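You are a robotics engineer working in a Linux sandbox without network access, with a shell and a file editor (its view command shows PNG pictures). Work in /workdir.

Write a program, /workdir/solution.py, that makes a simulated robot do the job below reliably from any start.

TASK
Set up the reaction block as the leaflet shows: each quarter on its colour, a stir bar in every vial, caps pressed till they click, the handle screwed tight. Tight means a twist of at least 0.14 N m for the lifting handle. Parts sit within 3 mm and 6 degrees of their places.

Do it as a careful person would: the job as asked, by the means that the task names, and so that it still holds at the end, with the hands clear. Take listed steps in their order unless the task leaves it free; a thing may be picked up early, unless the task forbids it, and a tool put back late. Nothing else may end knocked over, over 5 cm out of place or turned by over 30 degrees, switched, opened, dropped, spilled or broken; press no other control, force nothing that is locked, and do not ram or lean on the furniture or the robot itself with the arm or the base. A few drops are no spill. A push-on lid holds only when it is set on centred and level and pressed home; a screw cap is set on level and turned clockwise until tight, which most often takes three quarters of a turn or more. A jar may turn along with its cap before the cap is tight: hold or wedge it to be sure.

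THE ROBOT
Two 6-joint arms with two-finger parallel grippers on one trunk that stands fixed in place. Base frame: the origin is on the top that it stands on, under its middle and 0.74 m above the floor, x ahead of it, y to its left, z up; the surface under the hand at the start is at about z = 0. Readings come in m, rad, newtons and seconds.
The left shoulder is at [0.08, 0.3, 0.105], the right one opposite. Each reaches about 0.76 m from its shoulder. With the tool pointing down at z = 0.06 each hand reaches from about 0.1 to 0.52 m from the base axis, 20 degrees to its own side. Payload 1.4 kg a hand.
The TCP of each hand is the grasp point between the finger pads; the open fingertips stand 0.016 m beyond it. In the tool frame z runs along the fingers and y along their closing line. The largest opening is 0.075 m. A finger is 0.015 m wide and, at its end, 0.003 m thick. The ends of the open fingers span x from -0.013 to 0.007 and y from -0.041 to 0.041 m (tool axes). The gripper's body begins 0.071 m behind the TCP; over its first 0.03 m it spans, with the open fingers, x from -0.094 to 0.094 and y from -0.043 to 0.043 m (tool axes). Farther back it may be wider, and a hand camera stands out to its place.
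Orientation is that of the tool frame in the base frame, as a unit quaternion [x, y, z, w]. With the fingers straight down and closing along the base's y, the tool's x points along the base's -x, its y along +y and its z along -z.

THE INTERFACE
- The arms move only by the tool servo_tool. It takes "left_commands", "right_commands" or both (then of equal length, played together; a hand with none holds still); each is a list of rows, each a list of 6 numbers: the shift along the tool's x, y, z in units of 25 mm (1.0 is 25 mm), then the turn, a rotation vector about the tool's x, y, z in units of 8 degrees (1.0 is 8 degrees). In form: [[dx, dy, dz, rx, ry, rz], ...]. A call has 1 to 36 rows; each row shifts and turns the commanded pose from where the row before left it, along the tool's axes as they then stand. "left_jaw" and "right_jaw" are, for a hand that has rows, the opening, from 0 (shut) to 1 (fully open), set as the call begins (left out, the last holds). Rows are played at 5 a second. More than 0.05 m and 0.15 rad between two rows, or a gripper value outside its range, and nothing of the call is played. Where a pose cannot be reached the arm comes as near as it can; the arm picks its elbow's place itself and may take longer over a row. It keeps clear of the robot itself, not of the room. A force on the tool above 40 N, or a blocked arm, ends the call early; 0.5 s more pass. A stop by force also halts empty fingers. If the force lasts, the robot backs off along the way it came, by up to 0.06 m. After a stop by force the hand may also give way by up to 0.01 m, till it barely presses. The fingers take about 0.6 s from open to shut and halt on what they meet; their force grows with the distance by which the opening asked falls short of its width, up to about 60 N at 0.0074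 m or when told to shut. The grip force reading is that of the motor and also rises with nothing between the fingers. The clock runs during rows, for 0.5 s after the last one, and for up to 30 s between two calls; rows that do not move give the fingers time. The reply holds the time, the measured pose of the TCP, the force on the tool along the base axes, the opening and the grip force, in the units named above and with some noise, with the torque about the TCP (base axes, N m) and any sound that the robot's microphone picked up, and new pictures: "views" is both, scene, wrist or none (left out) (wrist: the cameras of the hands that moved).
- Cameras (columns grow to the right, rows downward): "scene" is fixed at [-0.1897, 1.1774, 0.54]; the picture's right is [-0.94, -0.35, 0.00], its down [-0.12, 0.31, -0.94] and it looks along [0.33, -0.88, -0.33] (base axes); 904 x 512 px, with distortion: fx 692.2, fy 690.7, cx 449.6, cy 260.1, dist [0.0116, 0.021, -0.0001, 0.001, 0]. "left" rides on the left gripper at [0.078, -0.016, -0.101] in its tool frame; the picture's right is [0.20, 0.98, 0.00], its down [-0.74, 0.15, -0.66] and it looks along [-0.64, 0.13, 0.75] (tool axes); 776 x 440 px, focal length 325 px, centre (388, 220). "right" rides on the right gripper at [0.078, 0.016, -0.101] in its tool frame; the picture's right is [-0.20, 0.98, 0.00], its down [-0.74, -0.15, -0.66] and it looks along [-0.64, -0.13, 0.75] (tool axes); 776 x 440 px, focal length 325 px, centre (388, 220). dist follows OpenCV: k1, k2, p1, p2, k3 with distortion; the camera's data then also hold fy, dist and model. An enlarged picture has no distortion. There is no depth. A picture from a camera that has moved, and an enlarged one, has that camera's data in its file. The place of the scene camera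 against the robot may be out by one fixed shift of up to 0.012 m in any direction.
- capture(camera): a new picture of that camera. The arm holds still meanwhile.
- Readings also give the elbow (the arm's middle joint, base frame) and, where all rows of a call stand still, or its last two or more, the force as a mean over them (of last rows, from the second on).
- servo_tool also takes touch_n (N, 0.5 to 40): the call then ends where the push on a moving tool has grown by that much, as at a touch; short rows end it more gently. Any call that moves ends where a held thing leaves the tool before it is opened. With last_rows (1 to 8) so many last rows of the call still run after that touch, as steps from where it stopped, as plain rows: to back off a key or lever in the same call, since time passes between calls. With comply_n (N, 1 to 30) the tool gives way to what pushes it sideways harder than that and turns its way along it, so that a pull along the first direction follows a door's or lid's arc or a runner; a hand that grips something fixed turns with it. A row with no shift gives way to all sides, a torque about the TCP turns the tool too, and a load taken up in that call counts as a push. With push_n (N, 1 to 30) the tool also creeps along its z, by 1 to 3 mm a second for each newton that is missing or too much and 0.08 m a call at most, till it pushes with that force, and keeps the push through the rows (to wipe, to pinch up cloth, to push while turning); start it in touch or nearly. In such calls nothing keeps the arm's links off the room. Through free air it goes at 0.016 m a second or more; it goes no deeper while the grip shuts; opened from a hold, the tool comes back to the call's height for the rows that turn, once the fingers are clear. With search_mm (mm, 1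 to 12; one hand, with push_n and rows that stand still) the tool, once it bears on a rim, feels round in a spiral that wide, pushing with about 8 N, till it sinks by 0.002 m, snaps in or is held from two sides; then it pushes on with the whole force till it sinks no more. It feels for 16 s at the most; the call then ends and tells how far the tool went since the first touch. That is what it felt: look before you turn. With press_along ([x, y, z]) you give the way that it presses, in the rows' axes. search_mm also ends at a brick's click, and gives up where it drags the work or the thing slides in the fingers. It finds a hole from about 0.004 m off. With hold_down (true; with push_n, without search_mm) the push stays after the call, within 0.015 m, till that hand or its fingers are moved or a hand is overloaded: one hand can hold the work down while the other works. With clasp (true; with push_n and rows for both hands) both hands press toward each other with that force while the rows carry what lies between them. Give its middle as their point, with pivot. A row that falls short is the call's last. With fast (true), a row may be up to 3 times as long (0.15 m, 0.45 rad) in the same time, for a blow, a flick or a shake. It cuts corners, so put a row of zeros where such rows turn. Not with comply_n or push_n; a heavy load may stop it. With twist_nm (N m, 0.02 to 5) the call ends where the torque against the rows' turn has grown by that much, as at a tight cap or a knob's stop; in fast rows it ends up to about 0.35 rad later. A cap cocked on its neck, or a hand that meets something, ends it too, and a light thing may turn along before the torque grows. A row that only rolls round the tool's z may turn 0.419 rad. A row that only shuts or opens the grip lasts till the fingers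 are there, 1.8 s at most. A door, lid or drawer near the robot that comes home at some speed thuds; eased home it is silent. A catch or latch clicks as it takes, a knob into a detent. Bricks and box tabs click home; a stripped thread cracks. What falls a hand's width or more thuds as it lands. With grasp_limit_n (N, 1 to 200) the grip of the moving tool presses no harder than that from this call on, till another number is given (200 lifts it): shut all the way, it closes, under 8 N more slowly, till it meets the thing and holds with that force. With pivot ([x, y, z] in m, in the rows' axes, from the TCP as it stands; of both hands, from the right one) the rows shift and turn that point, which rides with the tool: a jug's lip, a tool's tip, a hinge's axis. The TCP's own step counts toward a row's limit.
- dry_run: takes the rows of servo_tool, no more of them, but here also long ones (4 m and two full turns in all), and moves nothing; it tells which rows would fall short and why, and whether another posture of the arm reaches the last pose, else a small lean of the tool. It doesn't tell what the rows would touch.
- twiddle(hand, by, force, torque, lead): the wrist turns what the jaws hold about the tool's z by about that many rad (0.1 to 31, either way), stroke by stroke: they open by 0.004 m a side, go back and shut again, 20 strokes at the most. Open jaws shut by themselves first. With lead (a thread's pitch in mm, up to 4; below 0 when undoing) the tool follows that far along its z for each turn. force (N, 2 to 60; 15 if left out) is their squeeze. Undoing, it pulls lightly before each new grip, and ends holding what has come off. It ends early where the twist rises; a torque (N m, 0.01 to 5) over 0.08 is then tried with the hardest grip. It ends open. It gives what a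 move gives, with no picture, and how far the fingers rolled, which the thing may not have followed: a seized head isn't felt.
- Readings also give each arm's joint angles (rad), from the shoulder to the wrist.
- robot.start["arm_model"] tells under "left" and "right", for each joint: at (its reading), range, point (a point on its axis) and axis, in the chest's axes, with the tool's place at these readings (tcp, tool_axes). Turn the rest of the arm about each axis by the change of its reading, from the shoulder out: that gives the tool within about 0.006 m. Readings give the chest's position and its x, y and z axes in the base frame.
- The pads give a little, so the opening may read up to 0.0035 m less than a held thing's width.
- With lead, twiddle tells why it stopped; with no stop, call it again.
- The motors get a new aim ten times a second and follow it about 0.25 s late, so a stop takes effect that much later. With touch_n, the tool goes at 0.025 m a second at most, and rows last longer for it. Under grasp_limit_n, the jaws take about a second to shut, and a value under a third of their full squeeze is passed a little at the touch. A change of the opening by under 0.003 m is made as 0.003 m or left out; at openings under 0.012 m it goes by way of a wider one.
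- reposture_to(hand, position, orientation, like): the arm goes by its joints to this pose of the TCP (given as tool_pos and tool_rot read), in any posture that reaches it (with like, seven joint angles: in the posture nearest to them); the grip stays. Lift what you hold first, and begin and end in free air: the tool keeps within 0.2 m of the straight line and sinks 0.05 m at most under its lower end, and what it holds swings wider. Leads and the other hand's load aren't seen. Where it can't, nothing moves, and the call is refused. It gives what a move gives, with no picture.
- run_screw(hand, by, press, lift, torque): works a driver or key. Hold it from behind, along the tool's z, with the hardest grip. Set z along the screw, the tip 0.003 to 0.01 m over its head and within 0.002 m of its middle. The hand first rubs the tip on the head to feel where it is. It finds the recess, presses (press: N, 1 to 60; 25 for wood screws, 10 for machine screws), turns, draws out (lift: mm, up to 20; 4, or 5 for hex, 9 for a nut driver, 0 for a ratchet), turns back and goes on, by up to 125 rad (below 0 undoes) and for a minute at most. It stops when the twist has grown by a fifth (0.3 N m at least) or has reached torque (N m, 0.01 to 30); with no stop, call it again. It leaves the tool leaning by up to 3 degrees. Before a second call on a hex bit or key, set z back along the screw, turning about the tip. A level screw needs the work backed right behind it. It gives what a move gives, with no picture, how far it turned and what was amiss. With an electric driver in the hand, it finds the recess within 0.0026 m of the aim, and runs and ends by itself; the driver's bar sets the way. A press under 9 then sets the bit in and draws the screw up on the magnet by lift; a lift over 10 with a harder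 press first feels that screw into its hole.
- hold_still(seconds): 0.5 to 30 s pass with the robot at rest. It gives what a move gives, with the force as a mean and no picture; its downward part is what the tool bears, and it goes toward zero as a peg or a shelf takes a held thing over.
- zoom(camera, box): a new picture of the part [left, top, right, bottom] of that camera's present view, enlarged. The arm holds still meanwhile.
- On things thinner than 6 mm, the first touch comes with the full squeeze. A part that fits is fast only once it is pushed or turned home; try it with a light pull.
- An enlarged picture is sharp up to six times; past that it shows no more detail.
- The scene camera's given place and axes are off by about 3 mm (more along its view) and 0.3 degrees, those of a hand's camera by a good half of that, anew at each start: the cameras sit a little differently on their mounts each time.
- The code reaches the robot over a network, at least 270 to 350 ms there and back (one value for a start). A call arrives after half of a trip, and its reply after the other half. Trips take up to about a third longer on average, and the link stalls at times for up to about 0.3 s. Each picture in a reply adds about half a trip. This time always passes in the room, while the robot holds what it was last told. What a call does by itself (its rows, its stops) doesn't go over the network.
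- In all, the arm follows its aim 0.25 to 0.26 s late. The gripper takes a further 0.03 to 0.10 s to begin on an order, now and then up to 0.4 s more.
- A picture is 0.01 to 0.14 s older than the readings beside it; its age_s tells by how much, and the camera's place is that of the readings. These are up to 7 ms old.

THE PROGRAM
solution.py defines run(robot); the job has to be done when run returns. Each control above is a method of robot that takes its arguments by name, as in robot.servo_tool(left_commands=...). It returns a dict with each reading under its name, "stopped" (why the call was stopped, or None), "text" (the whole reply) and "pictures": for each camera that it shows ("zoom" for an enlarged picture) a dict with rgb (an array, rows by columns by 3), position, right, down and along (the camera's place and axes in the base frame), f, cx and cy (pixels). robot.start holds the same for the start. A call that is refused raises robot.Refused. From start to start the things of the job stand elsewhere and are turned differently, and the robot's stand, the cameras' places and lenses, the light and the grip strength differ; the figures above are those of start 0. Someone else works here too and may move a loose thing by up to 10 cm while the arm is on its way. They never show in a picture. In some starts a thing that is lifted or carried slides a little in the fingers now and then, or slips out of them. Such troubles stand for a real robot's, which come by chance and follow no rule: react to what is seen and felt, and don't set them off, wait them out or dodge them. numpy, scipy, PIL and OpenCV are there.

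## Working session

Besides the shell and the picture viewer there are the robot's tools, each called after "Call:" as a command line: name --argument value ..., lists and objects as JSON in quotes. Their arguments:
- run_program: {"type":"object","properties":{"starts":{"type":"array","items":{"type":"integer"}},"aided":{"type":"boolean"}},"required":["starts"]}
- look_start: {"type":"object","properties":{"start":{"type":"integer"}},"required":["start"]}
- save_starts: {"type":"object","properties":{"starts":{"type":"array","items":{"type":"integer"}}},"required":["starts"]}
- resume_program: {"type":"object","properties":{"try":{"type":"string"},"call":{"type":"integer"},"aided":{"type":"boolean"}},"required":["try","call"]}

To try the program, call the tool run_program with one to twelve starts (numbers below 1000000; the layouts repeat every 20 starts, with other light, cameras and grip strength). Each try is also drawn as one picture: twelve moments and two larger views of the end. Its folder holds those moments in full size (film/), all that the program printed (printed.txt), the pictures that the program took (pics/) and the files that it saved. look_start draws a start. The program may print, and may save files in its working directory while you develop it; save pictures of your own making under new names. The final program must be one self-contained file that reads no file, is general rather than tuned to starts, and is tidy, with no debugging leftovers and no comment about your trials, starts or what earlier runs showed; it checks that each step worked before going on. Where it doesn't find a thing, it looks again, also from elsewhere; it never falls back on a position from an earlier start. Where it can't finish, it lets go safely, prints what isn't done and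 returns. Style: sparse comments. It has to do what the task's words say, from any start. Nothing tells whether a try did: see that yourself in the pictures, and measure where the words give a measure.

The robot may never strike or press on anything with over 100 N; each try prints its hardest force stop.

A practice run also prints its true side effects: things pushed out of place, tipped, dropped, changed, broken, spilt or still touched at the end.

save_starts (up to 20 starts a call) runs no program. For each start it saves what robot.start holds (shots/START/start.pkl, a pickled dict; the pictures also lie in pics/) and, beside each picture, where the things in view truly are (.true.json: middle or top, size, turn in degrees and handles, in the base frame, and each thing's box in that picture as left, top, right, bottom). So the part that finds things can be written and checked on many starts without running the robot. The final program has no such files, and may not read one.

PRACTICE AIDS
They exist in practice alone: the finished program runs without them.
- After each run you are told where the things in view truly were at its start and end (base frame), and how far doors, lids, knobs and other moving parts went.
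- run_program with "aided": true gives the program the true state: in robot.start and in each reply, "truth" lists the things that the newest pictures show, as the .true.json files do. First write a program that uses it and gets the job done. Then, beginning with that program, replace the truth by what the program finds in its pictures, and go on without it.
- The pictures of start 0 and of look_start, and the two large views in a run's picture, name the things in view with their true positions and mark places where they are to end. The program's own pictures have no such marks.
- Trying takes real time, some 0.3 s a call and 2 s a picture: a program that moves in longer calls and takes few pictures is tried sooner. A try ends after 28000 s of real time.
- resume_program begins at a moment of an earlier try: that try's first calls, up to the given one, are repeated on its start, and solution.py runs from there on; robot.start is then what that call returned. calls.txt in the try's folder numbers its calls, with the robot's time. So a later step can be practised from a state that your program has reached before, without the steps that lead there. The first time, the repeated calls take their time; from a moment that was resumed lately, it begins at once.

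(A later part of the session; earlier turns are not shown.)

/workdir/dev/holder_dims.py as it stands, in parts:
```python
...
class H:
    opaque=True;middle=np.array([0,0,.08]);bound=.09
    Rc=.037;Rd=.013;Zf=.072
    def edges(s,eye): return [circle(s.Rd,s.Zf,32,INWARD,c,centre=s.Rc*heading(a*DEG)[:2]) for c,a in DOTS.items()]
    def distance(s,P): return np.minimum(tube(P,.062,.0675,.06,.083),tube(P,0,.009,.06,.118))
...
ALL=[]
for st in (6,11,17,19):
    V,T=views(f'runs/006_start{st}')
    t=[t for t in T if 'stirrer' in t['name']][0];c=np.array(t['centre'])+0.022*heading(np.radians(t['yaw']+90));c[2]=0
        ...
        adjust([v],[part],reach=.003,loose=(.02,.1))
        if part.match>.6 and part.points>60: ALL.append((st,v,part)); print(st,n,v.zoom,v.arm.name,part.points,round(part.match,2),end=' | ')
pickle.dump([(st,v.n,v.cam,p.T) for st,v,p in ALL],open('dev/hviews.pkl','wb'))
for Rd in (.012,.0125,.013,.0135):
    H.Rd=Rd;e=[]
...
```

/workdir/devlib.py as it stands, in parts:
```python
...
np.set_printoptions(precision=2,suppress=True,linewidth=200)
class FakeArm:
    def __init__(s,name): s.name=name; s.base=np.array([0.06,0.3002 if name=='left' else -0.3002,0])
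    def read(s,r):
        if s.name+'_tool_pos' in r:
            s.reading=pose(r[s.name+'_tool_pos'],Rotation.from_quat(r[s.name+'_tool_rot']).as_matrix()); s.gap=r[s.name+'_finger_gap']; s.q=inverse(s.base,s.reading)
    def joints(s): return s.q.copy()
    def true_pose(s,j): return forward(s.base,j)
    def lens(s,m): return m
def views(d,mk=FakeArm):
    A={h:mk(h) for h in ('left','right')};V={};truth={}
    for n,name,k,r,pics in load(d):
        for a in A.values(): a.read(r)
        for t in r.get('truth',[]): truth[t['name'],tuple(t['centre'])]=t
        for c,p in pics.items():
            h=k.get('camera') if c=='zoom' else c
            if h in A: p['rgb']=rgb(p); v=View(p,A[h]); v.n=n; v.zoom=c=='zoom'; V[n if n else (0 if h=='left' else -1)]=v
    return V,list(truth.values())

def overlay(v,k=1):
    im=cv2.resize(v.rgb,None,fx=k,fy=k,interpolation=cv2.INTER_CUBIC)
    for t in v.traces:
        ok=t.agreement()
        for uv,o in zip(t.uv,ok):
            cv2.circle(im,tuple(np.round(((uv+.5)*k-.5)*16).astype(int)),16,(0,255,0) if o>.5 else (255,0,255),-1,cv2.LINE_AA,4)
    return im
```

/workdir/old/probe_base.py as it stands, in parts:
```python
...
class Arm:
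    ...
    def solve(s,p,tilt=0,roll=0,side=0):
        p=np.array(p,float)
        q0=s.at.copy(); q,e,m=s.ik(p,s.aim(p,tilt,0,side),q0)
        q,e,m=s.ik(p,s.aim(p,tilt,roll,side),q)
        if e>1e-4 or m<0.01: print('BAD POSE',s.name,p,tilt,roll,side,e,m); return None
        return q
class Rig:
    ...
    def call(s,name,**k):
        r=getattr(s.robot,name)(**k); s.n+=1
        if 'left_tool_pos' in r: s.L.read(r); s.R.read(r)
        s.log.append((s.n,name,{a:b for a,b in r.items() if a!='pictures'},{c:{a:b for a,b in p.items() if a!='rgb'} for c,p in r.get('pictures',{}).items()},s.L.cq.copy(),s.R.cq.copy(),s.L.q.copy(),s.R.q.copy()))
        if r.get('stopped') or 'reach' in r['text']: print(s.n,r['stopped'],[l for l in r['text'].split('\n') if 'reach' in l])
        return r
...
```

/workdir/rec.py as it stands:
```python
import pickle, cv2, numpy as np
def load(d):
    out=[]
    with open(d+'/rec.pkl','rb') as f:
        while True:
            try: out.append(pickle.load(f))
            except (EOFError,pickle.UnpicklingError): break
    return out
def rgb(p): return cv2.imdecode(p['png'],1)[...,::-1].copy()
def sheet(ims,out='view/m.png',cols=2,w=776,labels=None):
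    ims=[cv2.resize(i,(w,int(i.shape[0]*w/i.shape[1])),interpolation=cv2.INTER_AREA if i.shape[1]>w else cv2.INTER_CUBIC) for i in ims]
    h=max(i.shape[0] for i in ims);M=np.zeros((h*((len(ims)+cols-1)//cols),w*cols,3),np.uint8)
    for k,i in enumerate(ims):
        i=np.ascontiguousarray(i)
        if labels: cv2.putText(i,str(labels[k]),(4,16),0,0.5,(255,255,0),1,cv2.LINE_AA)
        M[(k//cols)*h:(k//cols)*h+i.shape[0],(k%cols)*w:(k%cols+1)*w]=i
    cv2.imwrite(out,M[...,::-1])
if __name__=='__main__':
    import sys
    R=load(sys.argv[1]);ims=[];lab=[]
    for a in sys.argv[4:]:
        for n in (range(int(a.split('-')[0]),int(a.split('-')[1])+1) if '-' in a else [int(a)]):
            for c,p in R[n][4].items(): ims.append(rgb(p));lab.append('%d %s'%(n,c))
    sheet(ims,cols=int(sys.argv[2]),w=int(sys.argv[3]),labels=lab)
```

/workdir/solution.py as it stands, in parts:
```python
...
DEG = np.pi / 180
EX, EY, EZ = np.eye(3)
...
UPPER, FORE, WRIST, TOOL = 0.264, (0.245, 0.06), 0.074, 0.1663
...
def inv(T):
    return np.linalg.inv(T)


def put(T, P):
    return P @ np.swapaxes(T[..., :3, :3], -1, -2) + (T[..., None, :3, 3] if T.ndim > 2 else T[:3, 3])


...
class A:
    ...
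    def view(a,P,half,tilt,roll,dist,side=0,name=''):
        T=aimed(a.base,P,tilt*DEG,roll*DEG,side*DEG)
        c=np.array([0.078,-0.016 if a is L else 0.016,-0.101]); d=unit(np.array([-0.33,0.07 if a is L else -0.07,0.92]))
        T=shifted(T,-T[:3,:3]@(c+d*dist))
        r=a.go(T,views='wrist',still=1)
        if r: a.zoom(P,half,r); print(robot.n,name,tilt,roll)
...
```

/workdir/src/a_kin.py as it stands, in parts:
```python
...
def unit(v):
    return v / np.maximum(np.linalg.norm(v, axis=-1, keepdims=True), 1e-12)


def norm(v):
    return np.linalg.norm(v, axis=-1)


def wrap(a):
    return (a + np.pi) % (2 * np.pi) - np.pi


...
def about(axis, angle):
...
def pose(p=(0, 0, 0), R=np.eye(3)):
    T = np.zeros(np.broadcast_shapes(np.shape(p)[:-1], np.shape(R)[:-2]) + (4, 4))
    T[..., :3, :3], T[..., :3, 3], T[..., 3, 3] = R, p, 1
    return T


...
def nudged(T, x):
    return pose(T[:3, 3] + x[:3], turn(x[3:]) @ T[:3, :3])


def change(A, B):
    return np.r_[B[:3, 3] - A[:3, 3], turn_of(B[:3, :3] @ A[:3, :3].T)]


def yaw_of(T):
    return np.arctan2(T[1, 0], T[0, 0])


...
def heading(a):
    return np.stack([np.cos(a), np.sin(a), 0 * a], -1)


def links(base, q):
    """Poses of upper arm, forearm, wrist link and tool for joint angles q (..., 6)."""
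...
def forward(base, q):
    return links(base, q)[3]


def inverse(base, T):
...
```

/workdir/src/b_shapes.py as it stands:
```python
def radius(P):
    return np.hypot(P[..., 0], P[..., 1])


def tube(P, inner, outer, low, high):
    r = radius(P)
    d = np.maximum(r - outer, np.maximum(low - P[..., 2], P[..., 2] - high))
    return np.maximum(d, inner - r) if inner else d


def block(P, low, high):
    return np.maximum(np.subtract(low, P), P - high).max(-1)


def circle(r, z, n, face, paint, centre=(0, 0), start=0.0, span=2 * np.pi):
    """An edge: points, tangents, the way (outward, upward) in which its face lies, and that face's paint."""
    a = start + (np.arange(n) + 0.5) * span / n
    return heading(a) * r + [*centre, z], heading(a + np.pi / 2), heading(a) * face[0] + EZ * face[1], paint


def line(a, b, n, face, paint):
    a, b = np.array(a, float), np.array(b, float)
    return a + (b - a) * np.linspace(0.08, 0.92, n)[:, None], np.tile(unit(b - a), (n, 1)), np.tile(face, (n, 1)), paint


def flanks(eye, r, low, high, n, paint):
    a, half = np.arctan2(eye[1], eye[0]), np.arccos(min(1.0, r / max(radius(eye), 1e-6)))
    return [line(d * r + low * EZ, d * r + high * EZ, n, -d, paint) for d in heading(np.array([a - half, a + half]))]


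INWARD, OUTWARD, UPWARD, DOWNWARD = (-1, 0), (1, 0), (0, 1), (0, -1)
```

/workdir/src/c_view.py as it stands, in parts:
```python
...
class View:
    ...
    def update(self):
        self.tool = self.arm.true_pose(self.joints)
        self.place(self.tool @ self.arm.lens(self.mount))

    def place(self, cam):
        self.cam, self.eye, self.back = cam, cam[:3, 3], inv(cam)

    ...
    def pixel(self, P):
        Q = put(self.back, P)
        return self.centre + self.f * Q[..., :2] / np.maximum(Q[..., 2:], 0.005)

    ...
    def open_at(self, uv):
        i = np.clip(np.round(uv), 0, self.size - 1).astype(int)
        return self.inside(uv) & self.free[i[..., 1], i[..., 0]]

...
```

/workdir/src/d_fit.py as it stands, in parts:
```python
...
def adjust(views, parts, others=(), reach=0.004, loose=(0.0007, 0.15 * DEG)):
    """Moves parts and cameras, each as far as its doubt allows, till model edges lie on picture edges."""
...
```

```bash
cd /workdir && sed -i 's/Rd=.013;/Rd=.0134;/' dev/holder_dims.py && python3 - <<'E'
s=open('dev/holder_dims.py').read()
s=s[:s.index('for Rd in')].replace("; print(st,n,v.zoom,v.arm.name,part.points,round(part.match,2),end=' | ')","")
s+='''
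def rzmap(items,rs,zs,dist=None,centre=(0,0),n=72,a0=0,span=2*np.pi):
    M=np.zeros((len(zs),len(rs)));R,Z=np.meshgrid(rs,zs)
    for v,T in items:
        g=cv2.GaussianBlur(v.rgb.astype(np.float32),(0,0),.6)
        for a in a0+(np.arange(n)+.5)*span/n:
            P=np.stack([R*np.cos(a)+centre[0],R*np.sin(a)+centre[1],Z],-1);uv=v.pixel(put(T,P.reshape(-1,3)))
            t=unit(v.pixel(put(T,P.reshape(-1,3)+1e-4*heading(np.array(a+np.pi/2))))-uv);nr=t[:,::-1]*[1,-1]
            s=lambda u: cv2.remap(g,u.astype(np.float32).reshape(*R.shape,2),None,cv2.INTER_LINEAR)
            e=np.linalg.norm(s(uv+.7*nr)-s(uv-.7*nr),axis=-1)-np.linalg.norm(s(uv+.7*t)-s(uv-.7*t),axis=-1)
            M+=np.clip(e,-25,25)*v.open_at(uv).reshape(R.shape)
    return M
def showmap(M,rs,zs,k):
    im=cv2.applyColorMap(np.clip((M-np.percentile(M,20))/(M.max()-np.percentile(M,20))*255,0,255).astype(np.uint8),cv2.COLORMAP_INFERNO)[::-1,:,::-1]
    im=cv2.resize(im,None,fx=k,fy=k,interpolation=cv2.INTER_CUBIC)
    from scipy.ndimage import maximum_filter
    for i,j in zip(*np.nonzero((M==maximum_filter(M,9))&(M>.3*M.max()))):
        cv2.putText(im,'%.1f,%.1f'%(rs[j]*1e3,zs[i]*1e3),(j*k+5,(len(zs)-1-i)*k),0,.4,(0,255,255),1,cv2.LINE_AA)
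    return im
if __name__=='__main__':
  it=[(v,p.T) for st,v,p in ALL if v.zoom and p.points>100]
  rs=np.arange(.056,.082,.0002);zs=np.arange(.05,.088,.0002);a=showmap(rzmap(it,rs,zs),rs,zs,5)
  rs=np.arange(.0,.026,.0002);zs=np.arange(.086,.124,.0002);b=showmap(rzmap(it,rs,zs,n=24),rs,zs,5)
  sheet([a,b],cols=2,w=a.shape[1])
'''
open('dev/holder_dims.py','w').write(s)
E
time python3 dev/holder_dims.py
```

```text
real	0m32.160s
user	0m33.051s
sys	0m2.059s
```

View /workdir/view/m.png

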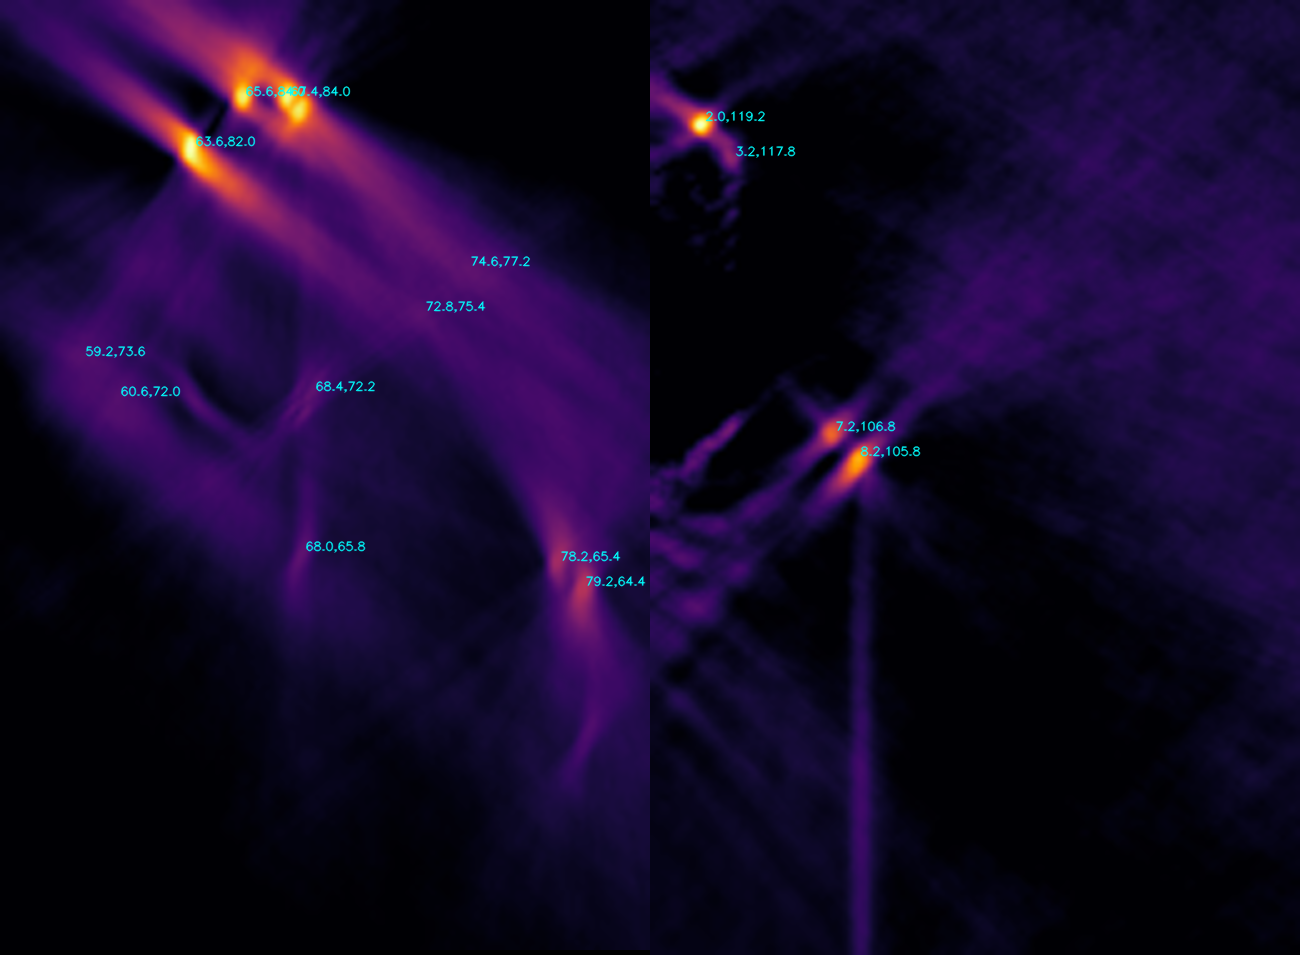

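```bash
cd /workdir && cat >> devlib.py <<'E'
def edgemap(items,us,ws,curve,ks):
    M=np.zeros((len(ws),len(us)));U,W=np.meshgrid(us,ws)
    for v,T in items:
        g=cv2.GaussianBlur(v.rgb.astype(np.float32),(0,0),.6)
        for a in ks:
            P=curve(U,W,a).reshape(-1,3);uv=v.pixel(put(T,P))
            t=unit(v.pixel(put(T,curve(U,W,a+1e-4).reshape(-1,3)))-uv);nr=t[:,::-1]*[1,-1]
            s=lambda u: cv2.remap(g,u.astype(np.float32).reshape(*U.shape,2),None,cv2.INTER_LINEAR)
            e=np.linalg.norm(s(uv+.7*nr)-s(uv-.7*nr),axis=-1)-np.linalg.norm(s(uv+.7*t)-s(uv-.7*t),axis=-1)
            M+=np.clip(e,-12,12)*v.open_at(uv).reshape(U.shape)
    return M
def showmap(M,rs,zs,k,thr=.35):
    im=cv2.applyColorMap(np.clip((M-np.percentile(M,20))/(M.max()-np.percentile(M,20))*255,0,255).astype(np.uint8),cv2.COLORMAP_INFERNO)[::-1,:,::-1]
    im=cv2.resize(im,None,fx=k,fy=k,interpolation=cv2.INTER_CUBIC)
    from scipy.ndimage import maximum_filter
    for i,j in zip(*np.nonzero((M==maximum_filter(M,7))&(M>thr*M.max()))):
        cv2.putText(im,'%.1f,%.1f'%(rs[j]*1e3,zs[i]*1e3),(min(j*k+5,im.shape[1]-70),(len(zs)-1-i)*k),0,.4,(0,255,255),1,cv2.LINE_AA)
    return im
def rz(items,r,z,centre=(0,0),n=24,a0=0,span=2*np.pi,step=.0002,k=3):
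    rs=np.arange(*r,step);zs=np.arange(*z,step)
    return showmap(edgemap(items,rs,zs,lambda R,Z,a:np.stack([R*np.cos(a)+centre[0],R*np.sin(a)+centre[1],Z],-1),a0+(np.arange(n)+.5)*span/n),rs,zs,k)
def side(ims,out='view/m.png'):
    h=max(i.shape[0] for i in ims);cv2.imwrite(out,np.hstack([np.pad(i,((0,h-i.shape[0]),(0,4),(0,0)),constant_values=80) for i in ims])[...,::-1])
E
cat >> src/b_shapes.py <<'E'
QUADRANT = {"yellow": 0, "green": np.pi / 2, "blue": np.pi, "red": -np.pi / 2}
PLATE, FLOOR, RIM, POST, STUD = 0.066, 0.072, 0.084, 0.106, 0.118
PITCH_CIRCLE = 0.036


class Shape:
    opaque, symmetric, paint = True, True, "steel"
    outer, height = 0.0, 0.0

    def __init__(self, paint=None):
        self.paint = paint or self.paint
        self.middle = EZ * self.height / 2
        self.bound = np.hypot(self.outer, self.height / 2)


class Stirrer(Shape):
    outer, height, symmetric = 0.15, STUD, False

    def edges(self, eye):
        dots = [circle(0.013, FLOOR, 28, INWARD, c, PITCH_CIRCLE * heading(a + np.pi / 4)[:2]) for c, a in QUADRANT.items()]
        return dots + [circle(0.062, RIM - 0.002, 40, OUTWARD, "steel"), circle(0.066, RIM - 0.0003, 40, INWARD, "steel"),
                       circle(0.008, POST - 0.001, 12, INWARD, "steel"), circle(0.002, STUD, 8, INWARD, "steel"),
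                       *flanks(eye, 0.008, FLOOR + 0.012, POST, 6, "steel")]

    def distance(self, P):
        rim = np.maximum(tube(P, 0.062, 0.066, PLATE, RIM), (P[..., 2] - RIM + 0.064 - radius(P)) * 0.707)
        ribs = np.maximum(tube(P, 0, 0.062, PLATE, FLOOR + 0.008), np.minimum(abs(P[..., 0]), abs(P[..., 1])) - 0.0015)
        return np.minimum.reduce([block(P, (-0.125, -0.08, -0.1), (0.081, 0.08, 0.056)), tube(P, 0, 0.077, 0.05, PLATE),
                                  tube(P, 0, 0.066, 0.05, FLOOR), rim, ribs, tube(P, 0, 0.008, FLOOR, POST), tube(P, 0, 0.003, POST, STUD)])


class Ring(Shape):
    inner, outer, height, paint = 0.068, 0.075, 0.028, "white"

    def edges(self, eye):
        return [circle(self.outer, self.height, 48, INWARD, "white"), circle(self.outer, 0, 48, UPWARD, "white"),
                circle(self.inner, 0, 48, UPWARD, "white"), circle(self.inner, self.height - 0.002, 48, OUTWARD, "white"),
                *flanks(eye, self.outer, 0, self.height, 4, "white")]

    def distance(self, P):
        return tube(P, self.inner, self.outer, 0, self.height)


class Quarter(Shape):
    """Its origin lies under the vial hole, its x points away from the holder's axis."""
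    outer, height, symmetric = 0.045, 0.034, False
    arc, flat, nose, bore, depth = 0.061, 0.0025, 0.012, 0.0135, 0.028
    socket = np.array([0.0085, 0.028])

    def corners(self):
        far, near = np.sqrt(self.arc ** 2 - self.flat ** 2), self.nose * np.sqrt(2) - self.flat
        P = np.array([[near, self.flat, 0], [far, self.flat, 0], [self.flat, far, 0], [self.flat, near, 0]])
        return P @ about(2, np.pi / 4) - EX * PITCH_CIRCLE

    def edges(self, eye):
        C, top, half, paint = self.corners(), EZ * self.height, np.pi / 4 - np.arcsin(self.flat / self.arc), self.paint
        out = [circle(self.arc, z, 14, face, paint, (-PITCH_CIRCLE, 0), -half, 2 * half) for z, face in ((0, UPWARD), (self.height, INWARD))]
        out += [circle(self.bore, self.height - 0.0015, 24, OUTWARD, paint)]
        for i, j, n in ((0, 1, 10), (2, 3, 10), (3, 0, 3)):
            out += [line(C[i], C[j], n, EZ, paint), line(C[i] + top, C[j] + top, n, np.cross(EZ, unit(C[j] - C[i])), paint)]
        out += [line(c, c + top, 5, -unit(c), paint) for c in C]
        if paint == "red":
            out += [circle(0.0025, self.height - 0.0015, 10, OUTWARD, paint, self.socket)]
        return out

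    def distance(self, P):
        Q = P + EX * PITCH_CIRCLE
        body = np.maximum.reduce([tube(Q, 0, self.arc, 0, self.height), self.nose - Q[..., 0], self.flat - (Q[..., 0] - abs(Q[..., 1])) * 0.7071])
        hole = np.minimum(radius(P) - self.bore, (radius(P) - self.bore - 0.0015 + self.height - P[..., 2]) * 0.707)
        return np.maximum(body, -np.maximum(hole, self.height - self.depth - P[..., 2]))


class Handle(Shape):
    outer, height, shaft, neck, paint = 0.014, 0.074, 0.008, 0.056, "black"

    def edges(self, eye):
        return [circle(0.013, self.height - 0.001, 20, INWARD, "black"), circle(0.013, self.neck, 20, UPWARD, "black"),
                circle(self.shaft, 0, 16, UPWARD, "steel"), circle(self.shaft, 0.01, 16, UPWARD, "steel"),
                *flanks(eye, 0.0135, self.neck, self.height, 5, "black"), *flanks(eye, self.shaft, 0, self.neck, 10, "steel")]

    def distance(self, P):
        return np.minimum(tube(P, 0, self.shaft, 0, self.height), tube(P, 0, 0.013, self.neck, self.height))


class Probe(Shape):
    outer, height, rod, neck, paint = 0.0065, 0.1, 0.0018, 0.078, "orange"

    def edges(self, eye):
        return [circle(self.outer, self.height - 0.001, 14, INWARD, "orange"), circle(self.outer, self.neck + 0.001, 14, UPWARD, "orange"),
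                *flanks(eye, self.outer, self.neck, self.height, 8, "orange"), *flanks(eye, self.rod, 0, self.neck, 14, "steel")]

    def distance(self, P):
        return np.minimum(tube(P, 0, self.rod, 0, self.height), tube(P, 0, self.outer, self.neck, self.height))


class Vial(Shape):
    outer, height, label, opaque, paint = 0.013, 0.062, (0.036, 0.046), False, "label"

    def edges(self, eye):
        return [circle(self.outer, self.label[0], 28, UPWARD, "label"), circle(self.outer, self.label[1], 28, DOWNWARD, "label"),
                circle(self.outer, self.height, 20, INWARD, "steel"), circle(self.outer, 0, 20, INWARD, "steel"),
                *flanks(eye, self.outer, *self.label, 4, "label"), *flanks(eye, self.outer, 0, self.height, 10, "steel")]

    def distance(self, P):
        return tube(P, 0, self.outer, 0, self.height)


class Cap(Shape):
    outer, height, paint = 0.017, 0.012, "orange"

    def edges(self, eye):
        return [circle(self.outer, self.height - 0.001, 28, INWARD, "orange"), circle(self.outer, 0, 28, UPWARD, "orange"),
                *flanks(eye, self.outer, 0, self.height, 3, "orange")]

    def distance(self, P):
        return tube(P, 0, self.outer, 0, self.height)


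class Bar(Shape):
    """A short rod along z, like the others, but found lying."""
    outer, height, paint = 0.0035, 0.018, "label"

    def edges(self, eye):
        return [circle(0.0022, 0, 10, UPWARD, "label"), circle(0.0022, self.height, 10, DOWNWARD, "label"),
                *flanks(eye, 0.0034, 0.002, self.height - 0.002, 8, "label")]

    def distance(self, P):
        return tube(P, 0, self.outer, 0, self.height)


def doubts(shift, lean, spin=None, rise=None, R=np.eye(3)):
    S = np.diag(np.array([shift, shift, rise or shift, lean, lean, spin or lean]) ** 2)
    B = np.kron(np.eye(2), R)
    return B @ S @ B.T


class Part:
    def __init__(self, shape, T, doubt=None):
        self.shape, self.T, self.holder, self.grip, self.seated = shape, T, None, None, False
        self.doubt = doubts(0.004, 3 * DEG) if doubt is None else doubt

    def pose_in(self, view):
        return view.tool @ self.grip if self.holder is view.arm else self.T

    def nudge(self, x):
        self.T = nudged(self.T, x)
E
cat > src/e_arm.py <<'E'


# Doubt about each joint's zero, its sag under gravity and its play, and about the camera's mount.
MODEL_DOUBT = np.r_[[3 * DEG] * 6, np.array([1e-4, 0.04, 0.04, 0.15, 0.4, 0.2]) * DEG, np.array([0.06] + [0.03] * 5) * DEG,
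                    [0.0015] * 3, [0.2 * DEG] * 3]
MODEL_USUAL = np.r_[np.zeros(6), np.array([0, 0.07, 0.04, 0.3, 0.7, 0.3]) * DEG, np.array([0.12] + [0.03] * 5) * DEG, np.zeros(6)]


def gravity_torques(base, q):
    upper, fore, wrist, tool = links(base, q)
    yaw_point = put(wrist, EX * WRIST)
    points = np.array([base, upper[:3, 3], fore[:3, 3], wrist[:3, 3], yaw_point, yaw_point])
    axes = np.array([EZ, upper[:3, 1], upper[:3, 1], upper[:3, 1], wrist[:3, 2], tool[:3, 2]])
    masses = [(1, 1.2, (points[1] + points[2]) / 2), (2, 1.0, (points[2] + points[3]) / 2), (3, 0.5, yaw_point),
              (5, 0.9, put(tool, np.array([-0.035, 0, -0.09])))]
    return sum((np.arange(6) <= last) * (np.cross(c - points, -9.8 * m * EZ) * axes).sum(1) for last, m, c in masses)


class Model:
    """Where the hand and its camera truly are, given what the motors read."""

    def __init__(self, name):
        self.name, self.base = name, np.array([0.06, 0.3002 if name == "left" else -0.3002, 0])
        self.params, self.link = MODEL_USUAL.copy(), None

    def read(self, reply):
        self.reading = pose(reply[self.name + "_tool_pos"], Rotation.from_quat(reply[self.name + "_tool_rot"]).as_matrix())
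        self.gap, self.q = reply[self.name + "_finger_gap"], inverse(self.base, self.reading)
        self.link = self.q if self.link is None else np.clip(self.link, self.q - 0.002, self.q + 0.002)

    def joints(self):
        return self.q, gravity_torques(self.base, self.q), (self.q - self.link) / 0.002

    def true_pose(self, joints):
        q, torque, play = joints
        return forward(self.base, q + self.params[:6] + self.params[6:12] * torque - self.params[12:18] * play)

    def lens(self, mount):
        return nudged(mount, self.params[18:])


def calibrate(arms, stirrer, sightings):
    """Fits both arms' models and the stirrer's place to the camera poses that were measured against the stirrer."""
    start, n = stirrer.T, len(MODEL_USUAL)
    doubt = np.r_[MODEL_DOUBT, MODEL_DOUBT, 0.1, 0.1, 0.001, 0.1 * DEG, 0.1 * DEG, 1.0]

    def misfit(x):
        for k, arm in enumerate(arms):
            arm.params = MODEL_USUAL + (x * doubt)[k * n:k * n + n]
        stirrer.T = nudged(start, (x * doubt)[-6:])
        return np.array([weight @ change(arm.true_pose(joints) @ arm.lens(mount), stirrer.T @ seen) for arm, joints, mount, seen, weight in sightings])

    x = np.r_[np.concatenate([arm.params - MODEL_USUAL for arm in arms]), np.zeros(6)] / doubt
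    for scale in (30, 10, 4, 4):
        r = misfit(x)
        trust = 1 / np.sqrt(1 + (norm(r) / scale) ** 2)[:, None]
        J = np.array([((misfit(x + 1e-4 * e) - r) * trust).ravel() / 1e-4 for e in np.eye(len(x))]).T
        x = x - np.linalg.solve(J.T @ J + np.eye(len(x)), J.T @ (r * trust).ravel() + x)
    return norm(misfit(x))


def sighting(view, stirrer):
    noise = view.spread * 2 + np.diag(np.repeat([0.0004, 0.08 * DEG], 3) ** 2)
    return view.arm, view.joints, view.mount, inv(stirrer.T) @ view.cam, np.linalg.inv(np.linalg.cholesky(noise))
E
python3 - <<'E'
s=open('/workdir/devlib.py').read()
a=s.index('class FakeArm');b=s.index('def views')
s=s[:a]+s[b:].replace('mk=FakeArm','mk=Model').replace("        for a in A.values(): a.read(r)","        if 'left_tool_pos' in r:\n            for a in A.values(): a.read(r)")
open('/workdir/devlib.py','w').write(s)
E
cat > dev/cal1.py <<'E'
import sys;sys.path.insert(0,'/workdir')
from devlib import *
H=pickle.load(open('dev/hviews.pkl','rb'));out={}
for st in (6,11,17,19):
    V,T=views(f'runs/006_start{st}');S=[];vs=[]
    for s,n,cam,PT in H:
        if s!=st: continue
        v=V[n]
        if not v.zoom and n+1 in V and V[n+1].zoom and any(a==st and b==n+1 for a,b,_,_ in H): continue
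        if not S: p=Part(Stirrer(),PT,doubts(1e-7,1e-7))
        c=put(PT,EZ*.072);cam=cam.copy();cam[:3,3]=c+(cam[:3,3]-c)*.973;v.place(cam);v.nudge(np.zeros(6))
        adjust([v],[p],reach=.0015,loose=(.02,.1));S.append(sighting(v,p));vs.append(v)
    arms=[V[0].arm,V[-1].arm];T0=p.T
    for sc in (.99,1.01,1):
        S2=[(a,j,m,pose(EZ*.072+(seen[:3,3]-EZ*.072)*sc,seen[:3,:3]),w) for a,j,m,seen,w in S];p.T=T0
        r=calibrate(arms,p,S2);print(st,sc,(r**2).sum().round(1),r)
    print('  stirrer',change(T0,p.T)*1e3)
    for a in arms: print('  ',np.degrees(a.params[:18]),a.params[18:21]*1e3,np.degrees(a.params[21:]))
    out[st]=([a.params for a in arms],p.T,[(v.n,s[3]) for v,s in zip(vs,S)])
    if st==17: sheet([overlay(v) for v in vs if v.zoom][:6])
pickle.dump(out,open('dev/cal1.pkl','wb'))
E
time python3 dev/cal1.py
```

```text
6 0.99 18.8 [1.93 1.64 0.87 2.11 1.88 1.55 0.6  0.68 0.66]
6 1.01 24.9 [2.98 1.74 1.77 2.15 1.46 1.27 0.62 0.51 0.89]
6 1 18.1 [2.32 1.45 1.08 2.02 1.66 1.31 0.51 0.46 0.69]
  stirrer [  8.73  -9.75  -0.35  -2.12   1.66 -29.34]
   [-1.41  0.19 -1.26 -1.98 -0.57  0.85  0.    0.02  0.05  0.29  0.91  0.3   0.09  0.03  0.04  0.02  0.04  0.04] [-0.01  0.42 -0.28] [-0.01  0.13 -0.01]
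   [-1.14 -0.77  0.66  0.24 -1.48  1.57  0.    0.06  0.04  0.32  0.77  0.3   0.12  0.03  0.03  0.02  0.03  0.03] [-0.23  1.7  -0.35] [-0.09  0.06 -0.06]
11 0.99 13.4 [1.53 1.46 0.97 2.24 1.36 0.83 0.37 0.43 0.25]
11 1.01 13.3 [1.76 1.47 1.39 1.59 1.21 1.05 0.6  0.34 0.69]
11 1 9.5 [1.45 1.08 0.67 1.81 1.25 0.72 0.41 0.22 0.39]
  stirrer [ -7.33 -10.38  -0.37  -0.83   0.8  -26.83]
   [-1.62 -0.11 -0.25  0.43  0.37 -2.49  0.    0.02  0.05  0.32  0.78  0.3   0.14  0.03  0.04  0.02  0.04  0.04] [-1.2   0.77  0.79] [ 0.15  0.07 -0.03]
   [-1.35 -1.14  1.33  3.73 -0.89 -0.05  0.    0.07  0.04  0.32  0.68  0.3   0.11  0.03  0.03  0.02  0.03  0.03] [-0.78  1.49 -0.44] [ 0.01 -0.14 -0.06]
17 0.99 27.8 [2.02 2.42 0.97 1.7  2.3  1.72 1.59 1.18 1.11 0.81]
17 1.01 32.0 [2.35 2.36 1.11 3.25 2.07 1.19 1.57 0.66 0.39 0.59]
17 1 23.3 [1.97 2.29 0.96 2.07 1.95 1.39 1.33 0.85 0.72 0.52]
  stirrer [ -3.08 -13.63  -0.3   -2.29   3.06 -45.29]
   [-1.78  0.36 -1.34 -0.72 -0.86 -0.59  0.    0.03  0.07  0.42  0.84  0.3   0.11  0.03  0.01  0.03  0.04  0.03] [ 0.25 -0.55 -0.52] [ 0.1  -0.16  0.02]
   [-1.14 -0.92  0.94  3.07 -3.24 -0.52  0.    0.05  0.04  0.3   0.65  0.3   0.15  0.03  0.03  0.03  0.03  0.03] [0.16 0.19 1.1 ] [ 0.02 -0.04 -0.01]
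19 0.99 12.0 [1.56 1.69 0.77 1.2  1.08 0.83 0.65 1.41 0.67]
19 1.01 19.8 [2.43 1.49 1.9  1.19 0.95 1.36 0.93 0.96 1.44]
19 1 10.3 [1.76 1.08 0.92 1.04 0.96 0.85 0.64 1.09 0.93]
  stirrer [ -2.62  -2.59  -0.28  -0.47   1.5  -18.35]
   [-1.52 -0.03 -0.87  0.53  2.57 -1.32  0.    0.04  0.05  0.35  0.85  0.3   0.11  0.02  0.04  0.02  0.04  0.03] [ 1.74 -0.13 -1.1 ] [ 0.18  0.08 -0.01]
   [-1.7  -0.17  0.6   2.17  1.59 -0.7   0.    0.07  0.04  0.31  0.64  0.31  0.11  0.04  0.02  0.03  0.03  0.03] [-0.63  0.85 -0.22] [ 0.04 -0.16 -0.04]
real	0m10.338s
user	0m9.470s
sys	0m0.824s
```

View /workdir/view/m.png

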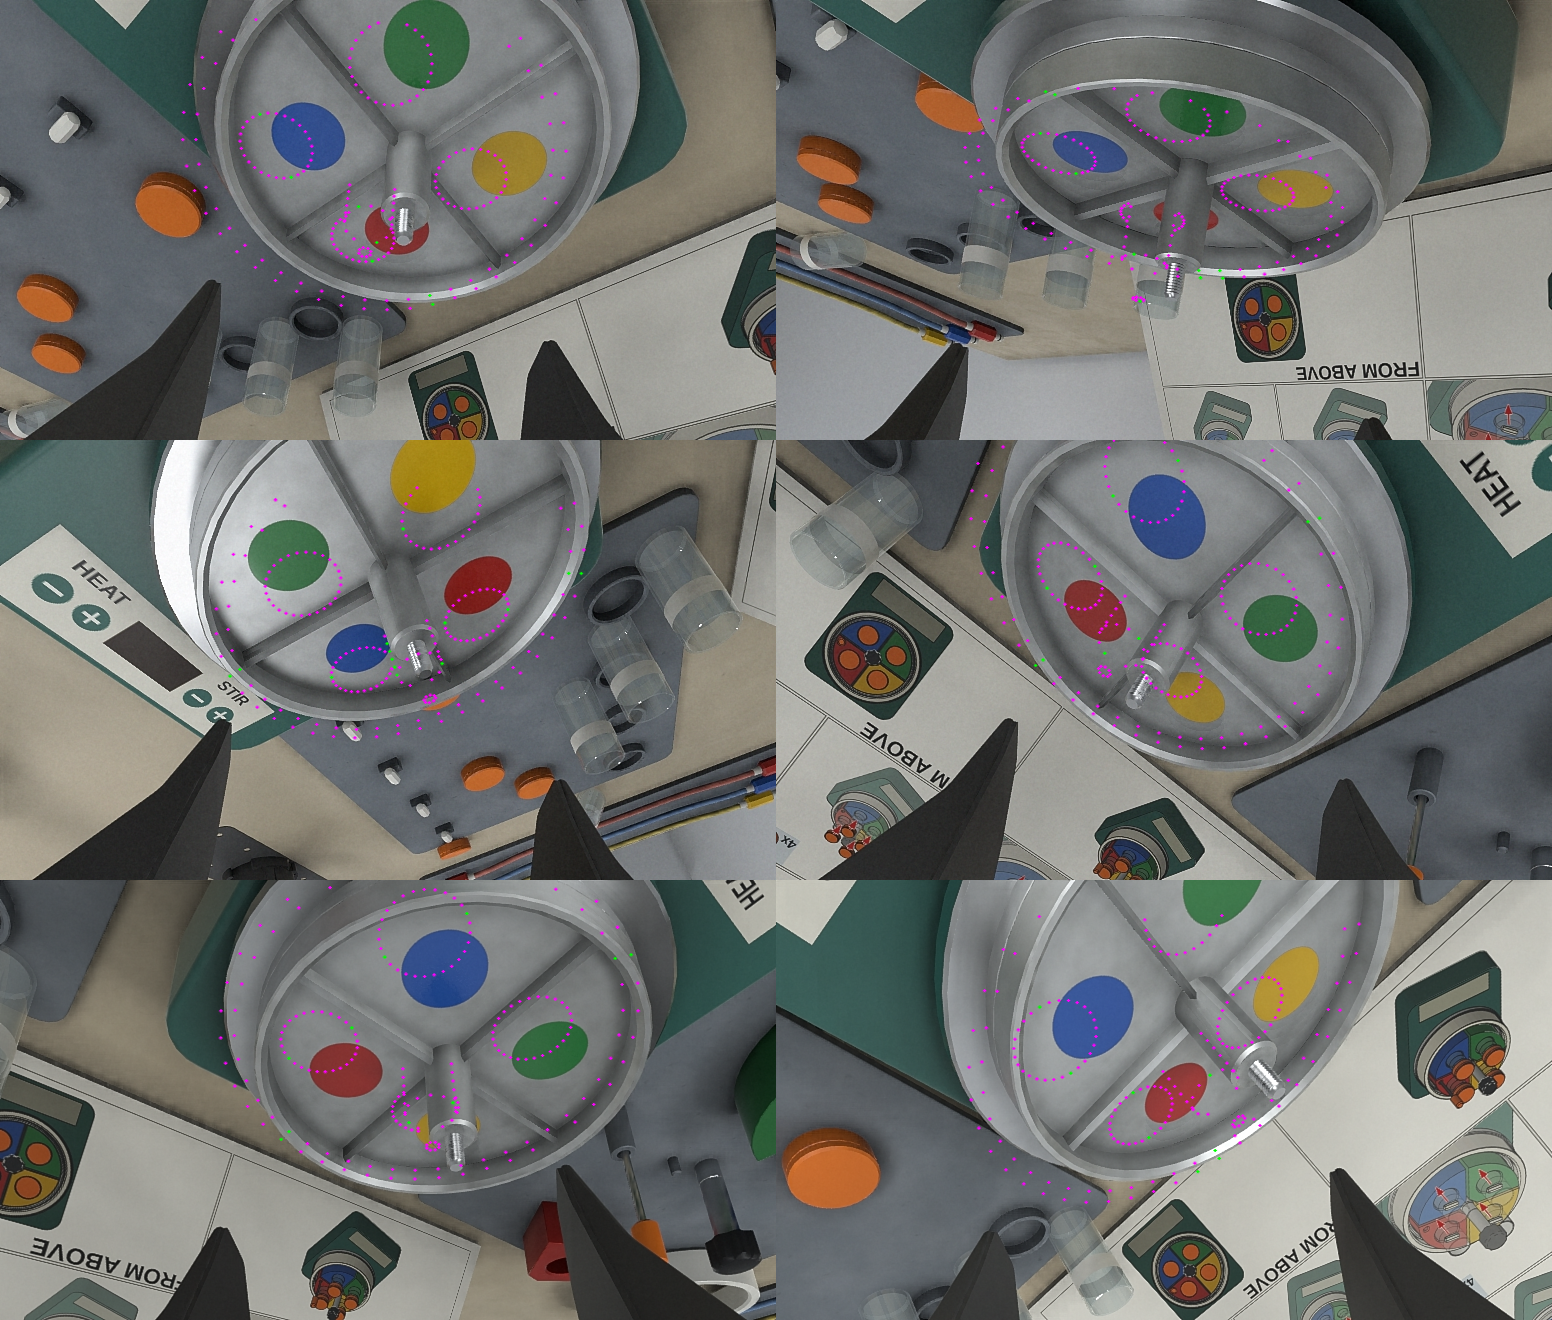

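```bash
cd /workdir && cat > dev/cal2.py <<'E'
import sys;sys.path.insert(0,'/workdir')
from devlib import *
C=pickle.load(open('dev/cal1.pkl','rb'));items={}
s0=pickle.load(open('shots/17/start.pkl','rb'))
for h in ('left','right'): print(np.array(s0['arm_model'][h]['point'])*1e3,np.array(s0['arm_model'][h]['tcp'])*1e3)
for st in (6,11,17,19):
    V,T=views(f'runs/006_start{st}');arms=[V[0].arm,V[-1].arm]
    for a,p in zip(arms,C[st][0]): a.params=p
    for v in V.values(): v.update()
    t=[t for t in T if 'stirrer' in t['name']][0];print(st,t['centre'],t['yaw'],C[st][1][:3,3]*1e3,np.degrees(yaw_of(C[st][1])))
    for t in T:
        nm=t['name'].split();sh=Quarter(nm[0]) if 'quarter' in nm else Cap() if 'cap' in nm else None
        if sh is None or t['tilt']>0: continue
        arm=arms[0] if 'quarter' in nm else arms[1]
        best=None;c=np.array(t['centre']);c[2]=t['foot_top_z'][0]
        c2=arm.base+about(2,-1.5*DEG)@(c-arm.base)
        vs=[v for v in V.values() if v.arm is arm and v.open_at(v.pixel(c2)) and norm(v.eye-c)<.36][:5]
        if not vs: continue
        for k in range(4 if 'quarter' in nm else 1):
            p=Part(sh,pose(c2,about(2,np.radians(t['yaw']+45+90*k))),doubts(.01,.03));adjust(vs,[p],reach=.008,loose=(1e-5,1e-5))
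            if best is None or p.match>best.match: best=p;bk=k
        d=best.T[:3,3]-c;u=unit((c-arm.base)*[1,1,0]);r=radius(c-arm.base)
        print('   %-8s r %.2f az %4.0f radial %5.1f tang %5.1f (%.2f deg) z %5.1f'%(nm[0],r,np.degrees(np.arctan2(u[1],u[0])),d@u*1e3,d@np.cross(EZ,u)*1e3,np.degrees(d@np.cross(EZ,u)/r),d[2]*1e3),'dyaw %.1f'%np.degrees(wrap(yaw_of(best.T)-np.radians(t['yaw']+45+90*bk))),bk,'m %.2f'%best.match,len(vs))
E
time python3 dev/cal2.py
```

```text
[[ 60.  300.  -40.9]
 [ 80.  299.8   0. ]
 [ 80.  299.8   0. ]
 [192.7 298.9 238.8]
 [444.8 296.7 246.4]
 [482.8 296.4 171.6]
 [442.5 296.5 137.2]] [395.8 295.3   7.1]
[[  60.  -300.   -40.9]
 [  80.  -299.8    0. ]
 [  80.  -299.8    0. ]
 [ 197.1 -298.7  236.6]
 [ 448.8 -296.3  252.9]
 [ 486.2 -296.   177.8]
 [ 445.7 -296.   143.6]] [ 398.  -294.6   13.9]
6 [0.311, 0.081, 0.059] -88.0 [341.71  72.02  -0.35] 0.31855484246949345
   red      r 0.39 az   -7 radial   5.6 tang  -3.8 (-0.56 deg) z  -0.6 dyaw -0.9 0 m 0.68 5
   yellow   r 0.26 az   30 radial  10.1 tang  -5.1 (-1.13 deg) z  -1.5 dyaw -1.6 0 m 0.60 5
   green    r 0.24 az  -15 radial   8.6 tang   1.4 (0.33 deg) z  -4.0 dyaw -2.4 0 m 0.48 5
   blue     r 0.23 az    9 radial   7.0 tang  -0.4 (-0.10 deg) z  -1.4 dyaw -0.6 0 m 0.56 5
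   vial     r 0.36 az   24 radial  -0.2 tang -12.4 (-1.96 deg) z  -3.9 dyaw 0.0 0 m 0.52 4
   vial     r 0.27 az  -14 radial  -4.7 tang -10.2 (-2.16 deg) z  -4.4 dyaw 0.9 0 m 0.75 5
   vial     r 0.37 az   38 radial  -3.6 tang -10.7 (-1.65 deg) z   0.4 dyaw 0.0 0 m 0.77 4
   vial     r 0.39 az   10 radial  -4.8 tang  -8.9 (-1.31 deg) z   2.9 dyaw 0.0 0 m 0.50 2
11 [0.326, 0.07, 0.059] -90.0 [340.67  59.62  -0.37] -1.537070711634551
   red      r 0.39 az   -7 radial  -8.5 tang  -5.1 (-0.75 deg) z  -0.1 dyaw -1.0 0 m 0.65 5
   yellow   r 0.26 az   30 radial  -2.9 tang   0.7 (0.16 deg) z   0.8 dyaw -1.8 0 m 0.67 5
   vial     r 0.41 az   38 radial -15.0 tang  -5.3 (-0.74 deg) z   8.3 dyaw -0.0 0 m 0.30 5
   vial     r 0.31 az   16 radial  -5.2 tang  -9.9 (-1.83 deg) z -18.1 dyaw 0.0 0 m 0.23 5
   vial     r 0.45 az   17 radial  -1.1 tang  -8.8 (-1.12 deg) z  -9.9 dyaw 0.0 0 m 0.23 2
   blue     r 0.23 az    2 radial  -1.4 tang   1.3 (0.34 deg) z  -0.1 dyaw -2.0 0 m 0.65 5
   green    r 0.21 az  -24 radial  -6.9 tang  -6.2 (-1.70 deg) z  -0.6 dyaw -2.4 0 m 0.46 5
17 [0.284, 0.011, 0.059] -88.0 [302.91  -1.87  -0.3 ] -0.5951251736648139
   red      r 0.35 az   -9 radial  -2.1 tang -14.5 (-2.40 deg) z   0.8 dyaw -4.2 2 m 0.31 5
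   yellow   r 0.18 az   37 radial   6.2 tang  -4.7 (-1.52 deg) z -13.0 dyaw 1.8 2 m 0.38 1
   green    r 0.21 az  -31 radial   0.7 tang  -6.7 (-1.82 deg) z  -0.2 dyaw -4.1 0 m 0.54 5
   blue     r 0.18 az   -5 radial   1.0 tang  -2.9 (-0.95 deg) z  -0.2 dyaw -2.1 0 m 0.77 3
   vial     r 0.23 az    8 radial -16.8 tang  -9.6 (-2.35 deg) z   0.1 dyaw -0.0 0 m 0.64 5
   vial     r 0.27 az   -4 radial  -9.7 tang -15.0 (-3.21 deg) z  -0.0 dyaw -0.0 0 m 0.23 5
   vial     r 0.29 az   35 radial -15.8 tang  -3.8 (-0.76 deg) z   1.3 dyaw -0.3 0 m 0.73 5
19 [0.219, -0.035, 0.059] -94.0 [238.33 -39.12  -0.28] -5.051163930633615
   red      r 0.37 az  -24 radial  -5.4 tang  -2.8 (-0.44 deg) z  -0.5 dyaw 4.8 1 m 0.32 5
   green    r 0.21 az  -49 radial   5.3 tang  -6.4 (-1.75 deg) z   0.8 dyaw -0.2 0 m 0.48 4
   blue     r 0.19 az  -20 radial  -6.3 tang   2.6 (0.81 deg) z   0.7 dyaw -0.8 0 m 0.66 3
   vial     r 0.28 az   24 radial  -9.0 tang   0.0 (0.01 deg) z  -1.5 dyaw -0.0 0 m 0.51 5
   vial     r 0.22 az    8 radial  -8.0 tang  -3.9 (-1.01 deg) z  -3.5 dyaw -0.1 0 m 0.56 5
real	0m10.793s
user	0m10.319s
sys	0m0.661s
```

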